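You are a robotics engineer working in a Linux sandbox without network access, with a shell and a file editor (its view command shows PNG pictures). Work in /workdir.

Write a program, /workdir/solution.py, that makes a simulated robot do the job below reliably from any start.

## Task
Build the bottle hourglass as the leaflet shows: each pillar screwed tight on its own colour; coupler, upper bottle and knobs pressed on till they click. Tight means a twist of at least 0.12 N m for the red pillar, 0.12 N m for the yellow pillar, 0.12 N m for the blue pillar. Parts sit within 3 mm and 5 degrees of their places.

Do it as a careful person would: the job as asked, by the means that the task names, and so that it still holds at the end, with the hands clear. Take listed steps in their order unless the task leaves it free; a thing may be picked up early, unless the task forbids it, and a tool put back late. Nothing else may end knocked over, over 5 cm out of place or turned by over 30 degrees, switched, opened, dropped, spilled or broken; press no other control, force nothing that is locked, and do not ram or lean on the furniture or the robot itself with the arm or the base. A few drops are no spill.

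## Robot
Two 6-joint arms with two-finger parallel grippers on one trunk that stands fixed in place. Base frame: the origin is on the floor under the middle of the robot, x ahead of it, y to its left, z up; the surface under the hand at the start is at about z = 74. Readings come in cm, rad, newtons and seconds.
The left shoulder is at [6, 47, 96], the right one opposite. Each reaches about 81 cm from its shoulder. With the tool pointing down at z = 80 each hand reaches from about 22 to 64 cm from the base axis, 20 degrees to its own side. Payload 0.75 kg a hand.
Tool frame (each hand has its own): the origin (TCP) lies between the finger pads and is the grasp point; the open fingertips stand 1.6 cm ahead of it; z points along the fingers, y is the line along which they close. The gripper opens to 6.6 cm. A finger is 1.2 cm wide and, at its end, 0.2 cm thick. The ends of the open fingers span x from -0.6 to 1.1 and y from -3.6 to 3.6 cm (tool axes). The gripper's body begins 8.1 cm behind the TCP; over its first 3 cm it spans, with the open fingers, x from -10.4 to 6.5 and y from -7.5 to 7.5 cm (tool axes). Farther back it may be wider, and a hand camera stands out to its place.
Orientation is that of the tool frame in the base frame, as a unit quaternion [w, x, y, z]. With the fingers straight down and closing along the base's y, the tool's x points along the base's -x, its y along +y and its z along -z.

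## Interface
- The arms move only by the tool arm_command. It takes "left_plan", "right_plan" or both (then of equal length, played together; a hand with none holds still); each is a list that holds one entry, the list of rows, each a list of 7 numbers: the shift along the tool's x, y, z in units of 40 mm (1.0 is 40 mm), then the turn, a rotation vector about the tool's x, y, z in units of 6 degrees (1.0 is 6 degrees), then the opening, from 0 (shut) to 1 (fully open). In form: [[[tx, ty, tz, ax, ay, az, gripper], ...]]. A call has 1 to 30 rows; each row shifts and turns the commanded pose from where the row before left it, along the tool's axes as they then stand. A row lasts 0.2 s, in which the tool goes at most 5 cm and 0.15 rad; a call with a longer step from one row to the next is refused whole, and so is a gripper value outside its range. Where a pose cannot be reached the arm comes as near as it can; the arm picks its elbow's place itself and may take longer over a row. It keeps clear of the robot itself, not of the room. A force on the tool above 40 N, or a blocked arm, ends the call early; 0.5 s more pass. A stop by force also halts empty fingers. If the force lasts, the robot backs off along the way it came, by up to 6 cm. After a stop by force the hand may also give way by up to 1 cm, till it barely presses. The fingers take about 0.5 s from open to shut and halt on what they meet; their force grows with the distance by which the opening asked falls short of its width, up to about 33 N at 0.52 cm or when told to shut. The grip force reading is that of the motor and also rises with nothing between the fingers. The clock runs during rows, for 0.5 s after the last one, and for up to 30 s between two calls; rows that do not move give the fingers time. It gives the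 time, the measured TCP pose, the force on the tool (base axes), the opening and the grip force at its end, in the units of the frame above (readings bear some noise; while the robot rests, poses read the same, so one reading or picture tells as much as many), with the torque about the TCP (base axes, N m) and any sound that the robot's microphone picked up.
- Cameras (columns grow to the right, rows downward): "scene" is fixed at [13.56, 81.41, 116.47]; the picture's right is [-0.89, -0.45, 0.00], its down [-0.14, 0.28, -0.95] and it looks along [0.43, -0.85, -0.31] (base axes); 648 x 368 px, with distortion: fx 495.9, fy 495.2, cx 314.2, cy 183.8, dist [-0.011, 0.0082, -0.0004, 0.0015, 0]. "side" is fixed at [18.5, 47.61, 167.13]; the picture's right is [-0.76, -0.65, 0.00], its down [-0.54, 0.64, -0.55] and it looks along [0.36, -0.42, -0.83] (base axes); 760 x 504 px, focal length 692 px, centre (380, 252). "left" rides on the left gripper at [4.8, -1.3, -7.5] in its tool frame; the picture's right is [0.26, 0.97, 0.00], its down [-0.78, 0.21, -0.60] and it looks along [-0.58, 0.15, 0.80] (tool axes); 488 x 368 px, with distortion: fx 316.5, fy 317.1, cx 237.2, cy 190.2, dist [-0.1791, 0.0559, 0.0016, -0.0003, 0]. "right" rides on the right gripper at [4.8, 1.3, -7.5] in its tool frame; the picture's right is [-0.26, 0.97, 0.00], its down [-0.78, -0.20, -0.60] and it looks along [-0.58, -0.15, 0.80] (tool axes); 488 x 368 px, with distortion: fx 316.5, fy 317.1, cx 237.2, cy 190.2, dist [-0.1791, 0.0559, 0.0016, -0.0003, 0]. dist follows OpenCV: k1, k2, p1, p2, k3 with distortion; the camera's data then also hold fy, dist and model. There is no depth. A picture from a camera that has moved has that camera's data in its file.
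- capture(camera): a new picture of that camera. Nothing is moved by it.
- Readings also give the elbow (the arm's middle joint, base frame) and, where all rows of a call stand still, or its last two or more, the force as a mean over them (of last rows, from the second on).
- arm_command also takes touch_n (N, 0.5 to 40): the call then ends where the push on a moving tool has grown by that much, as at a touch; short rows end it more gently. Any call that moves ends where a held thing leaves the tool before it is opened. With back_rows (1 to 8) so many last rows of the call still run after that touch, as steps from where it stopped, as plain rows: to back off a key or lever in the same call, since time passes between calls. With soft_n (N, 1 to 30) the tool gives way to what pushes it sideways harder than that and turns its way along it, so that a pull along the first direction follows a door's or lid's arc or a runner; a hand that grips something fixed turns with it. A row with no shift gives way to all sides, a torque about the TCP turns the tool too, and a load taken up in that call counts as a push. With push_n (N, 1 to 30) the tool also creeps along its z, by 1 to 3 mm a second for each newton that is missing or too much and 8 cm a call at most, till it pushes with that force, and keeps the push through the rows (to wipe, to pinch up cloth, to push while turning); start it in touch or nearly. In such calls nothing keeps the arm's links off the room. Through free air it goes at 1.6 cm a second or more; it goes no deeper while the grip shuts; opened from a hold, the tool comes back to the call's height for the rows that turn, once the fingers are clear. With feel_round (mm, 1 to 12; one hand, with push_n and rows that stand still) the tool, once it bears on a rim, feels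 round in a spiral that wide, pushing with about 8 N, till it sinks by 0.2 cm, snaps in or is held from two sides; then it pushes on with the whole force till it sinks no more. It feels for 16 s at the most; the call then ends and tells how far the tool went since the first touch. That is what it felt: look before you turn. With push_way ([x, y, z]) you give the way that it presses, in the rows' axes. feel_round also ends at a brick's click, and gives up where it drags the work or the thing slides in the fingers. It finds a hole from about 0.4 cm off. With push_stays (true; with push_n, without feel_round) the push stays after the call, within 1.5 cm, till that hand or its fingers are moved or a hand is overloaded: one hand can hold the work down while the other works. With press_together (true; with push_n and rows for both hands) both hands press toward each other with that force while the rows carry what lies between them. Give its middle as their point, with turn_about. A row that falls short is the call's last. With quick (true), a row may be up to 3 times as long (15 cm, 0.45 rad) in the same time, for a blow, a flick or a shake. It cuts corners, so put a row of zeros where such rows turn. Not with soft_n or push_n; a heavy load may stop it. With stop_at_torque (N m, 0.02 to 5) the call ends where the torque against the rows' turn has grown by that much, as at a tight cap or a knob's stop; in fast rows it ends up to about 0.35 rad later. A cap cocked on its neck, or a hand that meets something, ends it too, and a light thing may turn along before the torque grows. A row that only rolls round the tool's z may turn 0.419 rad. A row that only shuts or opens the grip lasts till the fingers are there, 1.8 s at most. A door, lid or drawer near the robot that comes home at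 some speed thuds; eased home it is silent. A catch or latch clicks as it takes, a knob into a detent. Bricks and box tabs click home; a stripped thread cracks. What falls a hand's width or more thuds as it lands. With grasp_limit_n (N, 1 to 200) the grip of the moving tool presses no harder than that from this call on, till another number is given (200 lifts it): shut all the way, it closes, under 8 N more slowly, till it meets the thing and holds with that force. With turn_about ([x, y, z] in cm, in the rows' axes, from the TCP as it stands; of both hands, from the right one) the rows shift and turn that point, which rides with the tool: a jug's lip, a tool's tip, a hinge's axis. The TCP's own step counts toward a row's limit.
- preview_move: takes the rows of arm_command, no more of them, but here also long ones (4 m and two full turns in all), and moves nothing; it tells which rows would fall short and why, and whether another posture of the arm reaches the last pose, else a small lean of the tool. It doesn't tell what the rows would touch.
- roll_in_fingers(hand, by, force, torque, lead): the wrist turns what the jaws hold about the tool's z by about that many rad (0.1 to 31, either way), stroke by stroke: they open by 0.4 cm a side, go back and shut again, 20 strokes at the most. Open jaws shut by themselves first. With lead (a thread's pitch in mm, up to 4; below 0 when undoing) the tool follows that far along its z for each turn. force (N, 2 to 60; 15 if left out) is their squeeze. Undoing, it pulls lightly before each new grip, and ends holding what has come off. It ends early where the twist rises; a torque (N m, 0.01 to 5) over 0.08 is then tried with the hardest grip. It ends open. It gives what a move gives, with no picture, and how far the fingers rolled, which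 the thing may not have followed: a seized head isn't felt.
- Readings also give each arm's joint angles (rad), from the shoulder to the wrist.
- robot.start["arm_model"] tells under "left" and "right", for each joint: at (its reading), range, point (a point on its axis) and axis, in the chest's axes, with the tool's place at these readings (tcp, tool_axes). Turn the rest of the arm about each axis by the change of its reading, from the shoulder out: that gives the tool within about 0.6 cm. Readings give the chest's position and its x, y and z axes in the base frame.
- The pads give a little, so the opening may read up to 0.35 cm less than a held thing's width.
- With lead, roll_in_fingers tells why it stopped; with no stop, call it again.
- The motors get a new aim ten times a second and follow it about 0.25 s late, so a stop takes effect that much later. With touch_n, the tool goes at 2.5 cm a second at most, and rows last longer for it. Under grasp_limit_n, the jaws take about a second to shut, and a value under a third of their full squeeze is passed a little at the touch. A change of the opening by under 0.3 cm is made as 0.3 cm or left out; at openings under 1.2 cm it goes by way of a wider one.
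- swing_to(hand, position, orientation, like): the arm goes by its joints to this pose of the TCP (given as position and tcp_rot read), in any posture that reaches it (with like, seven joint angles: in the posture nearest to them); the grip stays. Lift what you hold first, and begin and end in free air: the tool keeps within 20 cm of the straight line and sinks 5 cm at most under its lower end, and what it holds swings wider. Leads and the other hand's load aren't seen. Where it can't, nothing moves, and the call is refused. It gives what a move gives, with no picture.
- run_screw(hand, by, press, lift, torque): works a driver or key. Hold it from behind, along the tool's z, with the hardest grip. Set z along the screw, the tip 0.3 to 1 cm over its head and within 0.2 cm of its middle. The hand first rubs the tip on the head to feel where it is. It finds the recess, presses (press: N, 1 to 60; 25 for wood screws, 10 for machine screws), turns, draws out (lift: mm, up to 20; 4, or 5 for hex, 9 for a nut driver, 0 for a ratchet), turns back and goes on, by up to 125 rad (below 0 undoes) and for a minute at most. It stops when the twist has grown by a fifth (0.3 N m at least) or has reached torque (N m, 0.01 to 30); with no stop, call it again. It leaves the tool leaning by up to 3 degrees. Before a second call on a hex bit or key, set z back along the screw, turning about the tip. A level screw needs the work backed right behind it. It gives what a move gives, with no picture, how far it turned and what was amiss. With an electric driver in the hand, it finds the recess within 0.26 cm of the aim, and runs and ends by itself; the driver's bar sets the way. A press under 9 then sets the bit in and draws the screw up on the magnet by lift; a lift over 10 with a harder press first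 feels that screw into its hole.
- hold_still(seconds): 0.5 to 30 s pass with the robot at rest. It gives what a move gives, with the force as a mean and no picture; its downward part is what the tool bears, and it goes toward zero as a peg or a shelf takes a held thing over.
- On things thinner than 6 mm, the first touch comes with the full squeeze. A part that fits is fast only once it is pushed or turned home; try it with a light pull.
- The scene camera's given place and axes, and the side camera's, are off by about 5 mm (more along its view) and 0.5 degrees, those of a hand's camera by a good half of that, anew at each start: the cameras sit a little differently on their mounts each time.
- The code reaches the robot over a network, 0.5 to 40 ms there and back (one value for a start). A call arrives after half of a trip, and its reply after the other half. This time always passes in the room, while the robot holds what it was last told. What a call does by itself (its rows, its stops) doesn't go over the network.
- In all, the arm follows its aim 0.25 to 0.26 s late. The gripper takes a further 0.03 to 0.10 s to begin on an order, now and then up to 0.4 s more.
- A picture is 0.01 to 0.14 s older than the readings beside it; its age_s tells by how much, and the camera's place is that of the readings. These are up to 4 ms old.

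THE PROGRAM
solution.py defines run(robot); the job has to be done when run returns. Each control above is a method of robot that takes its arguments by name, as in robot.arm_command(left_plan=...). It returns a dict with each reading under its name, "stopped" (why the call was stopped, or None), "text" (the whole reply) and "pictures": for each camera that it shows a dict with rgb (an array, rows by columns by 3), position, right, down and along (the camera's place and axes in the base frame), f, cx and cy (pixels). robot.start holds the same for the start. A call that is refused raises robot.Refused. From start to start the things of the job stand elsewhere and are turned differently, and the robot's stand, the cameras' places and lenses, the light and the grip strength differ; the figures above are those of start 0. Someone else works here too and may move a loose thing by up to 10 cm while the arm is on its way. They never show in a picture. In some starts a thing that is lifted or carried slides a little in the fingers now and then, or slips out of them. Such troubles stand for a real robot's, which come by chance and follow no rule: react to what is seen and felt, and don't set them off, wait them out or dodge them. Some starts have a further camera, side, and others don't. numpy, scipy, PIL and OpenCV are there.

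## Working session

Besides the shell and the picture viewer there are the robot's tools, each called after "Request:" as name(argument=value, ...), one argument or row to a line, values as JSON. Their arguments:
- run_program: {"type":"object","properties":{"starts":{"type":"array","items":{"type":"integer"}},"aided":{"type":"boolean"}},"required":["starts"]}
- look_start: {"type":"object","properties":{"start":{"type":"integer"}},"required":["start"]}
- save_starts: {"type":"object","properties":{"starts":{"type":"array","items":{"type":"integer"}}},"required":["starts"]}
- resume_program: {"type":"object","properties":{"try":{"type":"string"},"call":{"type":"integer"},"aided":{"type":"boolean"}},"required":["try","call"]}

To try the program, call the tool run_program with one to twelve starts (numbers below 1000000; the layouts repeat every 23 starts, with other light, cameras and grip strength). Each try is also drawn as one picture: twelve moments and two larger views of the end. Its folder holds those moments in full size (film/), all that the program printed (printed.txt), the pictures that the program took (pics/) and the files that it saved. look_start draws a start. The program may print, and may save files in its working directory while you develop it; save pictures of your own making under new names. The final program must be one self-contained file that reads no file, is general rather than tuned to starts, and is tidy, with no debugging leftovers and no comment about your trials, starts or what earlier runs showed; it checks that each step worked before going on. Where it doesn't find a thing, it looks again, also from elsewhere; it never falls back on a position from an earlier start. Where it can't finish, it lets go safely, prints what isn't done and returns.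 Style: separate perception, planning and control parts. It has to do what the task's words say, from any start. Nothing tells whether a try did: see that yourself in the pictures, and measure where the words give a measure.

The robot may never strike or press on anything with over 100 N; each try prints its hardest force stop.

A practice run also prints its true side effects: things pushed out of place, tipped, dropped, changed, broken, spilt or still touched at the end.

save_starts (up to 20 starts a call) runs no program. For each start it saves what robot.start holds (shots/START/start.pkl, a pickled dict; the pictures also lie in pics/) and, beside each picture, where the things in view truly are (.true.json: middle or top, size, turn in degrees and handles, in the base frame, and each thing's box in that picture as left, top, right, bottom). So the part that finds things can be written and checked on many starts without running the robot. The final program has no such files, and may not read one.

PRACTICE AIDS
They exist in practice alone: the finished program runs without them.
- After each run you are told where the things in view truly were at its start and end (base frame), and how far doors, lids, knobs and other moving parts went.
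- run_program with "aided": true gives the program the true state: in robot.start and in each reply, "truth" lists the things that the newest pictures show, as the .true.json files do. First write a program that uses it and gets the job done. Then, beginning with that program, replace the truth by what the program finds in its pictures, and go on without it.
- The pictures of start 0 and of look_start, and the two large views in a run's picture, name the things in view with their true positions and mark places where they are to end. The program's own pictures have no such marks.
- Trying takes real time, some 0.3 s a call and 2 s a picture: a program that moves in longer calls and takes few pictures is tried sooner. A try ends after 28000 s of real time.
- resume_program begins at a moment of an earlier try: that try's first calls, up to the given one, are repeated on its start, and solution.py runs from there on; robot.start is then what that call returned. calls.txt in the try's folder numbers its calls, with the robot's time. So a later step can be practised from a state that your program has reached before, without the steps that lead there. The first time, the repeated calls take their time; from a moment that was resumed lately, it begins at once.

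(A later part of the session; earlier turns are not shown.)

Request:
run_program(
  starts=[115,117,118,119,123,127,134,136],
  aided=true,
)

```text
start 115: the program ran to its end; ended at 909 s after 694 calls; force stops 0; side effects: none; picture: runs/056_start115/film.png
truly, at the start (base frame, cm): hourglass foot middle [48.5, -2.0, 75.1], turned -175.0 degrees; brass collar middle [55.7, 34.2, 75.0], turned -33.0 degrees; brass collar middle [52.1, 29.6, 75.0], turned 156.0 degrees; brass collar middle [59.3, 28.3, 75.0], turned 40.0 degrees; three-armed yoke middle [51.6, 18.5, 76.0], turned 90.0 degrees; cork cup middle [56.2, -39.0, 75.7], turned 158.0 degrees; cork cup middle [44.2, -34.7, 75.7], turned -88.0 degrees; sand-filled mini bottle middle [58.0, -20.9, 79.1], turned -74.0 degrees; red pillar middle [65.0, 24.0, 86.0], turned -90.0 degrees; ball knob middle [60.5, 20.6, 75.7], turned -84.0 degrees; yellow pillar middle [65.0, 16.0, 86.0], turned -90.0 degrees; ball knob middle [39.0, 24.2, 75.1], turned 58.0 degrees; blue pillar middle [65.0, 32.0, 86.0], turned -90.0 degrees; ball knob middle [64.8, 38.4, 75.1], turned -118.0 degrees; neck coupler middle [64.7, -35.6, 76.1], turned -172.0 degrees; empty mini bottle middle [60.6, -29.6, 79.1], turned -83.0 degrees
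truly, at the end (base frame, cm): hourglass foot middle [32.1, 5.0, 75.1], turned -166.0 degrees; brass collar middle [55.7, 34.2, 75.0], turned -33.0 degrees; brass collar middle [52.1, 29.6, 75.0], turned 156.0 degrees; brass collar middle [59.3, 28.3, 75.0], turned 40.0 degrees; three-armed yoke middle [51.6, 18.5, 76.0], turned 90.0 degrees; cork cup middle [32.1, 5.1, 76.4], turned -159.0 degrees; cork cup middle [44.2, -34.6, 75.7], turned -88.0 degrees; sand-filled mini bottle middle [32.1, 5.0, 81.1], turned -55.0 degrees; red pillar middle [33.4, -0.4, 86.8], turned -138.0 degrees; ball knob middle [60.5, 20.6, 75.7], turned -84.0 degrees; yellow pillar middle [36.1, 8.9, 86.8], turned -122.0 degrees; ball knob middle [39.0, 24.2, 75.1], turned 58.0 degrees; blue pillar middle [26.7, 6.6, 86.8], turned -152.0 degrees; ball knob middle [64.8, 38.4, 75.1], turned -118.0 degrees; neck coupler middle [32.1, 5.0, 86.3], turned -144.0 degrees; empty mini bottle middle [60.5, -29.5, 79.1], turned -83.0 degrees
Setback: the coupler does not click
Setback: there is no free way for the right hand
Setback: there is no free way for the right hand
Setback: there is no free way for the right hand
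Setback: there is no free way for the right hand
Setback: there is no free way for the right hand

start 117: the program ran to its end; ended at 1409 s after 1008 calls; force stops 0; side effects: none; picture: runs/056_start117/film.png
truly, at the start (base frame, cm): hourglass foot middle [47.1, -6.5, 75.1], turned -82.0 degrees; brass collar middle [41.6, 19.2, 75.0], turned -43.0 degrees; brass collar middle [53.4, 33.5, 74.4], turned -164.0 degrees; brass collar middle [47.0, 23.6, 75.0], turned 109.0 degrees; three-armed yoke middle [51.3, 11.9, 76.0], turned 92.0 degrees; cork cup middle [45.2, -31.2, 75.7], turned 29.0 degrees; cork cup middle [40.6, -39.1, 75.7], turned -95.0 degrees; sand-filled mini bottle middle [56.5, -33.7, 79.1], turned -22.0 degrees; red pillar middle [64.5, 17.8, 86.0], turned -88.0 degrees; ball knob middle [56.6, 21.7, 75.7], turned 175.0 degrees; yellow pillar middle [64.8, 9.8, 86.0], turned -88.0 degrees; ball knob middle [61.0, 9.2, 75.7], turned 68.0 degrees; blue pillar middle [64.3, 25.8, 86.0], turned -88.0 degrees; ball knob middle [54.8, 26.7, 75.7], turned 47.0 degrees; neck coupler middle [53.4, -27.4, 76.1], turned -70.0 degrees; empty mini bottle middle [49.8, -41.4, 79.1], turned -41.0 degrees
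truly, at the end (base frame, cm): hourglass foot middle [29.9, 4.4, 75.1], turned -76.0 degrees; brass collar middle [41.6, 19.2, 75.0], turned -43.0 degrees; brass collar middle [53.4, 33.5, 74.4], turned -164.0 degrees; brass collar middle [47.0, 23.6, 75.0], turned 109.0 degrees; three-armed yoke middle [51.3, 11.9, 76.0], turned 92.0 degrees; cork cup middle [29.8, 4.4, 76.4], turned 105.0 degrees; cork cup middle [40.6, -39.1, 75.7], turned -95.0 degrees; sand-filled mini bottle middle [29.8, 4.3, 81.1], turned 107.0 degrees; red pillar middle [35.3, 5.8, 86.8], turned -126.0 degrees; ball knob middle [56.6, 21.7, 75.7], turned 175.0 degrees; yellow pillar middle [25.9, 8.4, 86.8], turned -134.0 degrees; ball knob middle [61.0, 9.2, 75.7], turned 68.0 degrees; blue pillar middle [28.4, -1.0, 86.8], turned -144.0 degrees; ball knob middle [54.8, 26.7, 75.7], turned 47.0 degrees; neck coupler middle [29.8, 4.3, 86.3], turned 89.0 degrees; empty mini bottle middle [49.8, -41.4, 79.1], turned -41.0 degrees
Setback: the coupler does not click
Setback: the coupler does not click
Setback: the coupler does not click
Setback: the sand bottle has left its seat
Setback: the coupler does not click
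Setback: the coupler does not click

start 118: the program ran to its end; ended at 1451 s after 1095 calls; force stops 0; side effects: none; picture: runs/056_start118/film.png
truly, at the start (base frame, cm): hourglass foot middle [49.8, -1.3, 75.1], turned 165.0 degrees; brass collar middle [39.2, 11.8, 74.4], turned -116.0 degrees; brass collar middle [49.2, 30.2, 75.0], turned 9.0 degrees; brass collar middle [68.4, 38.1, 74.4], turned -117.0 degrees; three-armed yoke middle [51.9, 17.8, 76.0], turned 90.0 degrees; cork cup middle [47.0, -19.3, 75.7], turned 22.0 degrees; cork cup middle [39.9, -35.1, 75.7], turned -93.0 degrees; sand-filled mini bottle middle [59.6, -27.0, 79.1], turned 132.0 degrees; red pillar middle [65.3, 23.3, 86.0], turned -90.0 degrees; ball knob middle [60.4, 23.5, 75.7], turned -140.0 degrees; yellow pillar middle [65.3, 15.3, 86.0], turned -90.0 degrees; ball knob middle [34.4, 35.9, 75.0], turned 109.0 degrees; blue pillar middle [65.3, 31.3, 86.0], turned -90.0 degrees; ball knob middle [54.4, 32.9, 75.7], turned 141.0 degrees; neck coupler middle [50.3, -26.8, 76.1], turned -8.0 degrees; empty mini bottle middle [42.9, -28.3, 79.1], turned -66.0 degrees
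truly, at the end (base frame, cm): hourglass foot middle [32.2, 3.4, 75.1], turned 173.0 degrees; brass collar middle [31.5, -2.1, 96.7], turned -147.0 degrees; brass collar middle [27.8, 6.8, 96.7], turned 177.0 degrees; brass collar middle [37.4, 5.6, 96.7], turned -119.0 degrees; three-armed yoke middle [31.1, 4.2, 95.8], turned 53.0 degrees; cork cup middle [32.2, 3.4, 76.4], turned 158.0 degrees; cork cup middle [32.2, 3.4, 94.9], turned -66.0 degrees; sand-filled mini bottle middle [32.2, 3.3, 81.1], turned 129.0 degrees; red pillar middle [31.5, -2.2, 86.8], turned -131.0 degrees; ball knob middle [37.4, 5.5, 98.3], turned -153.0 degrees; yellow pillar middle [37.4, 5.5, 86.8], turned -103.0 degrees; ball knob middle [27.8, 6.8, 98.3], turned -6.0 degrees; blue pillar middle [27.8, 6.8, 86.8], turned -123.0 degrees; ball knob middle [31.5, -2.2, 98.3], turned -134.0 degrees; neck coupler middle [32.2, 3.3, 85.7], turned 130.0 degrees; empty mini bottle middle [32.2, 3.4, 90.3], turned 92.0 degrees
Setback: the knob on the yellow pillar does not sit

start 119: the program ran to its end; ended at 1268 s after 951 calls; force stops 0; side effects: none; picture: runs/056_start119/film.png
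truly, at the start (base frame, cm): hourglass foot middle [48.4, -7.4, 75.1], turned -88.0 degrees; brass collar middle [55.6, 4.7, 74.4], turned -109.0 degrees; brass collar middle [52.1, 22.4, 75.0], turned 83.0 degrees; brass collar middle [56.5, 29.3, 75.0], turned -88.0 degrees; three-armed yoke middle [51.6, 13.5, 76.0], turned 90.0 degrees; cork cup middle [42.4, -29.8, 75.7], turned 14.0 degrees; cork cup middle [45.3, -40.0, 75.7], turned -91.0 degrees; sand-filled mini bottle middle [65.3, -26.2, 79.1], turned 150.0 degrees; red pillar middle [65.0, 19.0, 86.0], turned -90.0 degrees; ball knob middle [42.6, 14.3, 75.7], turned -142.0 degrees; yellow pillar middle [65.0, 11.0, 86.0], turned -90.0 degrees; ball knob middle [61.1, 23.1, 75.7], turned -157.0 degrees; blue pillar middle [65.0, 27.0, 86.0], turned -90.0 degrees; ball knob middle [42.0, 4.9, 75.1], turned 108.0 degrees; neck coupler middle [54.2, -31.8, 76.1], turned -179.0 degrees; empty mini bottle middle [60.1, -35.0, 79.1], turned -175.0 degrees
truly, at the end (base frame, cm): hourglass foot middle [30.3, 2.1, 75.1], turned -83.0 degrees; brass collar middle [55.6, 4.7, 74.4], turned -109.0 degrees; brass collar middle [52.1, 22.4, 75.0], turned 84.0 degrees; brass collar middle [56.5, 29.3, 75.0], turned -88.0 degrees; three-armed yoke middle [29.4, 3.2, 95.8], turned 37.0 degrees; cork cup middle [30.2, 2.1, 76.4], turned 83.0 degrees; cork cup middle [30.3, 2.2, 94.9], turned 162.0 degrees; sand-filled mini bottle middle [30.3, 2.1, 81.1], turned -76.0 degrees; red pillar middle [35.8, 2.8, 86.8], turned -123.0 degrees; ball knob middle [42.6, 14.3, 75.7], turned -142.0 degrees; yellow pillar middle [26.9, 6.6, 86.8], turned -135.0 degrees; ball knob middle [61.1, 23.1, 75.7], turned -157.0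 degrees; blue pillar middle [28.1, -3.0, 86.8], turned -170.0 degrees; ball knob middle [42.0, 4.9, 75.1], turned 108.0 degrees; neck coupler middle [30.3, 2.1, 85.7], turned -77.0 degrees; empty mini bottle middle [30.3, 2.1, 90.3], turned -125.0 degrees
Setback: the lower cup does not go onto its seat
Setback: the coupler is not seen over its seat
Setback: the coupler cannot be seated as it is held
Setback: the coupler is no longer where it was
Setback: the collar on the red pillar is no longer where it was
Setback: the collar on the red pillar is no longer where it was
Setback: the collar on the red pillar is no longer where it was
Setback: the collar on the red pillar is no longer where it was
Setback: the collar on the red pillar is no longer where it was
Setback: the collar on the red pillar is no longer where it was

start 123: the program ran to its end; ended at 1636 s after 1218 calls; force stops 1, the hardest at 40 N; side effects: none; picture: runs/056_start123/film.png
truly, at the start (base frame, cm): hourglass foot middle [53.0, -6.9, 75.1], turned 155.0 degrees; brass collar middle [59.7, 26.9, 75.0], turned -16.0 degrees; brass collar middle [39.2, 19.7, 74.4], turned 71.0 degrees; brass collar middle [42.1, 8.1, 75.0], turned 2.0 degrees; three-armed yoke middle [51.6, 13.5, 76.0], turned 90.0 degrees; cork cup middle [43.8, -31.7, 75.7], turned -101.0 degrees; cork cup middle [46.8, -39.8, 75.7], turned -91.0 degrees; sand-filled mini bottle middle [54.5, -40.7, 79.1], turned 132.0 degrees; red pillar middle [65.0, 19.0, 86.0], turned -90.0 degrees; ball knob middle [61.0, 38.9, 75.0], turned -150.0 degrees; yellow pillar middle [65.0, 11.0, 86.0], turned -90.0 degrees; ball knob middle [66.8, 38.2, 75.0], turned 43.0 degrees; blue pillar middle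 [65.0, 27.0, 86.0], turned -90.0 degrees; ball knob middle [55.3, 28.8, 75.7], turned -12.0 degrees; neck coupler middle [36.7, -43.8, 75.4], turned -94.0 degrees; empty mini bottle middle [57.0, -26.7, 79.1], turned 59.0 degrees
truly, at the end (base frame, cm): hourglass foot middle [28.1, 5.1, 75.1], turned 134.0 degrees; brass collar middle [33.4, 3.5, 96.7], turned -55.0 degrees; brass collar middle [26.8, 10.5, 96.7], turned -167.0 degrees; brass collar middle [24.1, 1.3, 96.7], turned 96.0 degrees; three-armed yoke middle [27.1, 4.2, 95.8], turned 133.0 degrees; cork cup middle [28.1, 5.1, 76.4], turned -53.0 degrees; cork cup middle [28.1, 5.2, 94.9], turned -36.0 degrees; sand-filled mini bottle middle [28.1, 5.1, 81.1], turned -125.0 degrees; red pillar middle [24.0, 1.3, 86.8], turned -150.0 degrees; ball knob middle [24.0, 1.3, 98.3], turned -70.0 degrees; yellow pillar middle [33.5, 3.5, 86.8], turned -143.0 degrees; ball knob middle [26.8, 10.6, 98.3], turned 46.0 degrees; blue pillar middle [26.8, 10.6, 86.8], turned 175.0 degrees; ball knob middle [33.5, 3.5, 98.3], turned -125.0 degrees; neck coupler middle [28.1, 5.1, 85.7], turned -175.0 degrees; empty mini bottle middle [28.1, 5.1, 90.3], turned 81.0 degrees
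Setback: the right arm was stopped in row 24 (right hand): the force on the tool passed its limit at 40 N (the readings are from after the stop); the commanded pose is now the measured one
Setback: the lower cup does not go onto its seat
Setback: the lower cup does not go onto its seat

start 127: the program ran to its end; ended at 997 s after 727 calls; force stops 0; side effects: none; picture: runs/056_start127/film.png
truly, at the start (base frame, cm): hourglass foot middle [47.5, -0.1, 75.1], turned -93.0 degrees; brass collar middle [46.8, 38.4, 74.4], turned 79.0 degrees; brass collar middle [65.2, 9.9, 74.4], turned 43.0 degrees; brass collar middle [39.3, 24.6, 74.4], turned -112.0 degrees; three-armed yoke middle [51.6, 18.5, 76.0], turned 90.0 degrees; cork cup middle [39.4, -17.6, 75.7], turned 60.0 degrees; cork cup middle [43.3, -32.3, 75.7], turned -93.0 degrees; sand-filled mini bottle middle [54.4, -33.8, 79.1], turned 118.0 degrees; red pillar middle [65.0, 24.0, 86.0], turned -90.0 degrees; ball knob middle [39.1, 29.9, 75.1], turned -22.0 degrees; yellow pillar middle [65.0, 16.0, 86.0], turned -90.0 degrees; ball knob middle [61.0, 25.8, 75.7], turned -88.0 degrees; blue pillar middle [65.0, 32.0, 86.0], turned -90.0 degrees; ball knob middle [67.4, 27.7, 75.7], turned -98.0 degrees; neck coupler middle [40.0, -25.6, 76.1], turned 90.0 degrees; empty mini bottle middle [50.3, -16.9, 79.1], turned 176.0 degrees
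truly, at the end (base frame, cm): hourglass foot middle [33.8, 3.0, 75.1], turned -90.0 degrees; brass collar middle [46.8, 38.4, 74.4], turned 79.0 degrees; brass collar middle [65.2, 9.9, 74.4], turned 43.0 degrees; brass collar middle [39.3, 24.6, 74.4], turned -112.0 degrees; three-armed yoke middle [51.6, 18.5, 76.0], turned 90.0 degrees; cork cup middle [33.9, 3.0, 76.4], turned 121.0 degrees; cork cup middle [43.4, -32.3, 75.7], turned -93.0 degrees; sand-filled mini bottle middle [33.8, 3.0, 81.1], turned -132.0 degrees; red pillar middle [39.4, 3.0, 86.8], turned -106.0 degrees; ball knob middle [39.1, 29.9, 75.1], turned -22.0 degrees; yellow pillar middle [31.1, 7.9, 86.8], turned -121.0 degrees; ball knob middle [61.0, 25.8, 75.7], turned -88.0 degrees; blue pillar middle [31.0, -1.8, 86.8], turned -98.0 degrees; ball knob middle [67.4, 27.7, 75.7], turned -98.0 degrees; neck coupler middle [33.8, 3.0, 86.3], turned 125.0 degrees; empty mini bottle middle [50.3, -16.9, 79.1], turned 176.0 degrees
Setback: the coupler does not click
Setback: the coupler is no longer where it was
Setback: the coupler is no longer where it was
Setback: the coupler is no longer where it was
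Setback: the coupler does not click
Setback: the coupler is no longer where it was

start 134: the program ran to its end; ended at 1504 s after 1132 calls; force stops 1, the hardest at 41 N; side effects: none; picture: runs/056_start134/film.png
truly, at the start (base frame, cm): hourglass foot middle [46.7, -8.4, 75.1], turned -101.0 degrees; brass collar middle [44.2, 28.6, 75.0], turned 168.0 degrees; brass collar middle [39.1, 16.7, 75.0], turned -162.0 degrees; brass collar middle [63.7, 21.0, 75.0], turned 75.0 degrees; three-armed yoke middle [48.3, 13.0, 76.0], turned 85.0 degrees; cork cup middle [40.1, -26.2, 75.2], turned -85.0 degrees; cork cup middle [46.0, -40.7, 75.7], turned -94.0 degrees; sand-filled mini bottle middle [60.5, -29.5, 79.1], turned 86.0 degrees; red pillar middle [62.2, 17.2, 86.0], turned -95.0 degrees; ball knob middle [49.0, 29.9, 75.7], turned 130.0 degrees; yellow pillar middle [61.4, 9.3, 86.0], turned -95.0 degrees; ball knob middle [51.1, 23.7, 75.7], turned -164.0 degrees; blue pillar middle [62.9, 25.2, 86.0], turned -95.0 degrees; ball knob middle [57.1, 25.3, 75.7], turned 67.0 degrees; neck coupler middle [55.2, -26.1, 76.1], turned -109.0 degrees; empty mini bottle middle [56.2, -40.4, 79.1], turned 87.0 degrees
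truly, at the end (base frame, cm): hourglass foot middle [27.6, 0.1, 75.1], turned -91.0 degrees; brass collar middle [24.7, -4.8, 96.7], turned -45.0 degrees; brass collar middle [24.9, 4.9, 96.7], turned 139.0 degrees; brass collar middle [33.2, 0.0, 96.7], turned 79.0 degrees; three-armed yoke middle [26.9, -1.1, 95.8], turned 149.0 degrees; cork cup middle [27.6, 0.1, 76.4], turned 51.0 degrees; cork cup middle [27.7, 0.1, 94.9], turned 151.0 degrees; sand-filled mini bottle middle [27.7, 0.0, 81.1], turned -156.0 degrees; red pillar middle [33.2, 0.0, 86.8], turned -128.0 degrees; ball knob middle [33.2, 0.0, 98.3], turned -9.0 degrees; yellow pillar middle [24.9, 4.9, 86.8], turned -137.0 degrees; ball knob middle [24.9, 4.9, 98.3], turned 110.0 degrees; blue pillar middle [24.8, -4.8, 86.8], turned -162.0 degrees; ball knob middle [24.8, -4.8, 98.3], turned 5.0 degrees; neck coupler middle [27.7, 0.0, 85.7], turned 61.0 degrees; empty mini bottle middle [27.7, 0.1, 90.3], turned 123.0 degrees
Setback: the right arm was stopped in row 24 (right hand): the force on the tool passed its limit at 41 N (the readings are from after the stop); the commanded pose is now the measured one
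Setback: the coupler does not go onto its seat

start 136: the program ran to its end; ended at 1489 s after 1124 calls; force stops 0; side effects: none; picture: runs/056_start136/film.png
truly, at the start (base frame, cm): hourglass foot middle [54.6, 0.8, 75.1], turned -3.0 degrees; brass collar middle [40.1, 38.0, 74.4], turned 145.0 degrees; brass collar middle [62.2, 27.9, 75.0], turned -73.0 degrees; brass collar middle [43.0, 21.4, 75.0], turned 53.0 degrees; three-armed yoke middle [51.6, 18.5, 76.0], turned 90.0 degrees; cork cup middle [39.1, -13.7, 75.3], turned -29.0 degrees; cork cup middle [44.9, -30.2, 75.7], turned -97.0 degrees; sand-filled mini bottle middle [56.2, -16.8, 79.1], turned 160.0 degrees; red pillar middle [65.0, 24.0, 86.0], turned -90.0 degrees; ball knob middle [60.3, 20.8, 75.7], turned 94.0 degrees; yellow pillar middle [65.0, 16.0, 86.0], turned -90.0 degrees; ball knob middle [40.3, 9.9, 75.1], turned -87.0 degrees; blue pillar middle [65.0, 32.0, 86.0], turned -90.0 degrees; ball knob middle [52.7, 38.3, 75.1], turned 132.0 degrees; neck coupler middle [55.3, -31.7, 76.1], turned 133.0 degrees; empty mini bottle middle [62.5, -32.2, 79.1], turned -97.0 degrees
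truly, at the end (base frame, cm): hourglass foot middle [30.0, 3.4, 75.1], turned -5.0 degrees; brass collar middle [30.4, 9.0, 96.7], turned -89.0 degrees; brass collar middle [24.9, 1.0, 96.7], turned -118.0 degrees; brass collar middle [34.6, 0.2, 96.7], turned -6.0 degrees; three-armed yoke middle [28.8, 2.8, 95.8], turned 115.0 degrees; cork cup middle [30.0, 3.4, 76.4], turned -64.0 degrees; cork cup middle [30.0, 3.4, 94.9], turned -83.0 degrees; sand-filled mini bottle middle [30.0, 3.4, 81.1], turned -144.0 degrees; red pillar middle [30.4, 9.0, 86.8], turned -115.0 degrees; ball knob middle [24.9, 1.0, 98.3], turned 6.0 degrees; yellow pillar middle [24.9, 1.0, 86.8], turned -148.0 degrees; ball knob middle [34.6, 0.2, 98.3], turned -14.0 degrees; blue pillar middle [34.6, 0.2, 86.8], turned 157.0 degrees; ball knob middle [30.4, 9.0, 98.3], turned -28.0 degrees; neck coupler middle [30.0, 3.4, 85.7], turned 128.0 degrees; empty mini bottle middle [30.0, 3.4, 90.3], turned -88.0 degrees
Setback: the fingers missed the collar on the red pillar
```

```bash
cd /workdir; ls src tools exp | head -100; wc -l src/*; python tools/summ.py '056*'
```

```text
exp:
a10.py
a11.py
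a12.py
a13.py
a14.py
a15.py
a16.py
a17.py
a4.py
a5.py
a6.py
a7.py
a8.py
a9.py
b1.py
b2.py
b3.py
b4.py
b5.py
b6.py
b7.py
base.py
c1.py
c2.py
c3.py
c4.py
c5.py
c6.py
c7.py
c8.py
c9.py
cal.pkl
cal.py
cal2.py
cal3.py
colours.pkl
d1.py
d2.py
d3.py
d4.py
dev.py
e1.py
e10.py
e11.py
e12.py
e13.py
e14.py
e15.py
e2.py
e3.py
e4.py
e5.py
e6.py
e7.py
e8.py
e9.py
errs.py
f1.py
f2.py
g1.py
grid.py
h1.py
h2.py
h3.py
h4.py
h5.py
h6.py
h7.py
hand0.py
k1.py
k2.py
k3.py
k4.py
k5.py
k6.py
lib.py
src_054
t1.py
t2.py
tail.py

src:
00_head.py
10_geometry.py
20_shapes.py
25_arm.py
28_colours.py
30_vision.py
35_calibration.py
40_survey.py
50_planning.py
55_parts.py
60_hand.py
65_rig.py
70_looking.py
75_steps.py
90_run.py

tools:
    20 src/00_head.py
    97 src/10_geometry.py
   215 src/20_shapes.py
   147 src/25_arm.py
    12 src/28_colours.py
   307 src/30_vision.py
    93 src/35_calibration.py
   161 src/40_survey.py
   214 src/50_planning.py
   221 src/55_parts.py
   276 src/60_hand.py
    77 src/65_rig.py
   187 src/70_looking.py
   409 src/75_steps.py
    16 src/90_run.py
  2452 total
== 056_start115 layout 0
 175 red 1.25 1.3 25 .99~~~ E[.22 -.23 -.03]s~~ E[.04 -.05 -.48] P2.0 [-.05 .03 -.03] S.76 [.01 .01 .07] .31
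 328 yellow 1.25 1.3 25 .92~~ E[.08 -.2 -.04]s~ E[-.04 .07 -.46] P2.0 [.05 .08 -.01] S.75 [-. -.01 .09] .02
 487 blue 1.25 1.3 25 .98~~ E[.2 -.34 .01]s~ E[.01 -.08 -.46] P2.0 [-.04 -.04 .01] S.78 [.04 -.06 .12] .16
 750 coupler 2.67 2.6 27 .29~ E[.21 -.06 -.3] P5.0 [.12 -.03 .44] S.74 [-.03 .08 .4] .44 S.50 [-.02 .05 .46] .67~~~~ P29 [.06 -.04 -.11] TOP False !!834 coupler does not click S.61 [.03 .08 .56] 1.49 !!852 there is no free way for right hand S.66 [.03 .06 .56] 1.46 !!866 there is no free way for right hand S.66 [.03 .07 .56] 1.4
== 056_start117 layout 2
 605 lower cup .4 .4 32 .94 FIF~ E[.05 .03 -.15]s P2.0 [-.01 -.03 .02] S.63 [.02 .13 -.06] .94
 719 coupler 2.67 2.6 27 .70~~~ E[-.02 .12 .01]s~~ E[.16 .13 -.28] P5.0 [.03 -.11 .33] S.68 [.03 -.07 .52] .13 S.59 [.06 -.03 .5] .82~~ P29 [.06 -.03 -.27] TOP False !!824 coupler does not click S.61 [-.04 -.18 .46] .31
 852 coupler 2.67 2.6 22 .53~~~ E[.04 .02 -.42] P5.0 [-.17 .07 .64] S.57 [. -.25 .31] 3.26 S.34 [.29 -.15 .13] 2.44 S.28 [.26 -.1 .21] 1.96 !!928 coupler does not click S.62 [.07 -.06 .52] .90
 953 coupler 2.7 2.6 22 .56 FIF~ E[-.11 .1 -.33] P5.0 [-.15 .16 .32] S.66 [.08 -.03 .51] .34 S.57 [.12 .07 .47] 1.76~~~ P29 [.1 -.1 -.16] TOP False !!1040 coupler does not click S.60 [-.05 -.09 .51] .56
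1065 coupler 2.67 2.6 22 .38 !!1089 sand bottle has left its seat
1226 coupler 2.64 2.6 22 .73~ E[.02 .12 -.3] P5.0 [-. .1 .43] S.62 [.01 -.19 .34] 2.87 S.34 [.23 -.04 .07] 1.35 S.35 [.16 .07 .29] .69 !!1301 coupler does not click S.59 [.08 -.01 .49] .52
1326 coupler 2.64 2.6 22 .51 FIF~~ E[.05 -.02 -.37] P5.0 [.12 .04 .23] S.64 [-.15 -.09 .52] 1.18 S.55 [-.09 .01 .5] 1.78~ P29 [.1 -.02 -.23] TOP False !!1409 coupler does not click !!1409 ~~~~~~~~~~~~~~~~~~~~~~~~~~~~~~^^^^^^^^^^^ / File "solution.py", line 2324, in press_on / raise Setback(f"{rig.frame.pop().name} does not click
== 056_start118 layout 3
1147 knob red 2.0 2.0 75 .77~ E[-. .04 -.09]s P17 [-.06 .19 -.9] S.70 [-.14 -.06 .3] .45 S.71 [-.03 -.02 .18] .24~~~~ P17 [-.04 .06 -.11]* TOP True
1246 knob yellow 2.06 2.0 75 .76~ E[-.04 .13 -.6] P29 [-.06 .08 -.59] S.72 [-.16 -.3 .49] 1.38 S.68 [-.17 -.28 .49] 1.11 !!1285 knob on yellow pillar does not sit
  END t=1450 n=15 tight [8, 8, 11] 
== 056_start119 layout 4
 436 blue 1.24 1.3 35 .90~~ E[.18 -.07 -.03]s~~ E[.08 -.11 -.05]s P2.0 [-. .05 -.04] S.78 [-.01 .03 .04] .03
 603 lower cup .3 .4 29 .90 FIF~~ E[.1 .09 -.14]s~ E[.05 .27 -.03]s~ E[.13 .24 -.04]s !!669 lower cup does not go onto its seat~ E[.04 .07 -.2]s P2.0 [-.01 -.01 .06] S.56 [-.07 -.06 -.09] .78
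 782 coupler 2.62 2.6 27 .59 FIF FIF FIF~~~ E[-.07 .14 .07]s FIF~~ E[-.09 .05 -.03]s FIF !!868 coupler is not seen over its seat FIF !!907 coupler cannot be seated as it is held !!922 coupler is no longer where it was
 942 coupler 2.67 2.6 27 .22~ E[-.13 .13 .06]s FIF~~~ E[.03 .06 -.23]s P11 [.07 -.07 -.04]* S.65 [-.01 .09 .01] .99
1158 yoke 2.16 2.1 65 .96~ E[.03 .04 -.53] P2.0 [.04 -.01 .02] S.85 [.03 -.01 -.09] .44 !!1206 collar on red pillar is no longer wh !!1218 collar on red pillar is no longer wh !!1230 collar on red pillar is no longer wh !!1243 collar on red pillar is no longer wh !!1255 collar on red pillar is no longer wh !!1267 collar on red p
== 056_start123 layout 8
 593 lower cup .42 .4 32 .99 FIF !!609 right arm was stopped in row 24 (right h FIF~ E[.08 .14 -.14]s~~ E[.01 .16 -.06]s~~~~~ E[.23 -.23 -.11]s !!674 lower cup does not go onto its seat~ E[.17 .22 -.08]s~ E[.04 .22 -.06]s~~~~~ E[.19 .2 -.05]s !!736 lower cup does not go onto its seat~~ E[-.09 .15 -.38] P2.0 [-.06 .09 .02] S.68 [
 899 coupler 2.66 2.6 27 .12~~~~ E[. .11 -.13]s P17 [-.48 -.09 -.09]* FIF FIF S.68 [.11 .04 -.05] .93
1338 knob red 2.07 2.0 15 .76~ E[.01 -.09 -.14]s P26 [-.19 .05 -1.] S.70 [-.1 -.01 .12] .46 S.74 [.02 -.03 .2] .17~ P17 [.04 .12 -.12]* TOP True
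  END t=1636 n=15 tight [9, 10, -12] 
== 056_start127 layout 12
 604 lower cup .4 .4 32 .91 FIF~ E[.1 .09 -.21]s P2.0 [.09 -.07 -.06] S.57 [.02 .01 -.06] .47
 727 coupler 2.69 2.6 27 .80 FIF~~~ E[-.02 .11 -.27] P5.0 [-.05 .16 .5] S.67 [.1 -. .5] .07 S.58 [.09 .01 .47] .79~ P29 [-.04 -.03 -.29] TOP False !!813 coupler does not click S.66 [.07 -.04 .5] 1.82 !!833 coupler is no longer where it was S.67 [.07 -.02 .5] 2.09 !!853 coupler is no longer where it was S.68 [.07 -.03 .5] 1.94 !!
 898 coupler 2.69 2.6 22 .58 FIF~~ E[-.02 .05 -.37] P5.0 [-.03 -.03 .25] S.64 [.03 .06 .51] .46 S.56 [.03 .09 .5] 1.09~ P29 [-.04 -.04 -.27] TOP False !!977 coupler does not click S.68 [-. .01 .51] 1.98 !!997 coupler is no longer where it was !!997  sight_part(rig, hand, part) / File "solution.py", line 1953, in sight_part / rai
== 056_start134 layout 19
 467 blue 1.24 1.3 35 .90~ E[.16 -.08 .02]s~~ E[.09 -.14 -.04]s~ E[.01 -.1 -.09]s P2.0 [-.32 -.11 -.01] S.81 [-.06 .01 .07] .10
 637 lower cup .24 .4 32 .89 FIF !!656 right arm was stopped in row 24 (right h FIF~ E[.13 .14 -.13]s~ E[.12 .13 -.09]s~ E[.18 .12 -.14]s P2.0 [-.01 .05 .05] S.61 [-.03 .15 -.06] .94
 799 coupler 2.7 2.6 27 .74 FIF~~~~~ E[.46 -.04 .01]s FIF~~~~~ E[.11 .06 .42] FIF~~~~~ E[.12 .11 .37] !!895 coupler does not go onto its seat~ E[.25 .07 -.15]s P14 [.22 -.16 -.08]* FIF S.60 [-.11 .01 -.01] 1.48
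1420 knob blue 2.08 2.0 75 .90~~ E[.03 .05 -.36] P17 [-.08 .26 -1.26] S.67 [-. -. .17] .70 S.80 [-.02 .04 .17] .41~ P14 [-.04 .14 -.32]* TOP True
  END t=1504 n=15 tight [11, 8, -17] 
== 056_start136 layout 21
 163 red 1.22 1.3 25 .99~~ E[.19 -.48 -.04]s~~ E[.13 -.04 -.44] P2.0 [.09 .08 .] S.79 [.02 -.01 .03] .34
 313 yellow 1.26 1.3 35 .89~~~ E[.25 -.45 -.05]s~~~~ E[.01 -.08 -.45] P2.0 [-.12 .04 -.14] S.77 [.01 -.01 .08] .23
 683 lower cup .41 .4 27 .74 FIF~~~~ E[.09 .1 -.04]s P2.0 [.15 .05 .08] S.69 [-.18 -.02 -.07] .75
1064 collar red .0 1.8 70 .24 !!1065 fingers missed collar on red pil
1237 knob red 2.0 2.0 75 .77~ E[.16 -.2 -.28] P17 [-.08 .34 -.73] S.76 [.1 .11 .26] .58 S.84 [.01 .04 .21] .16~ P17 [-.04 .12 -.27]* TOP True
1336 knob yellow 2.07 2.0 75 .74~~~ E[.1 .08 -.44] P17 [.03 .22 -.89] S.77 [.04 . .22] .64 S.78 [.02 .04 .23] .50~ P17 [-.03 .05 -.32]* TOP True
  END t=1489 n=15 tight [8, 7, 7] 
```

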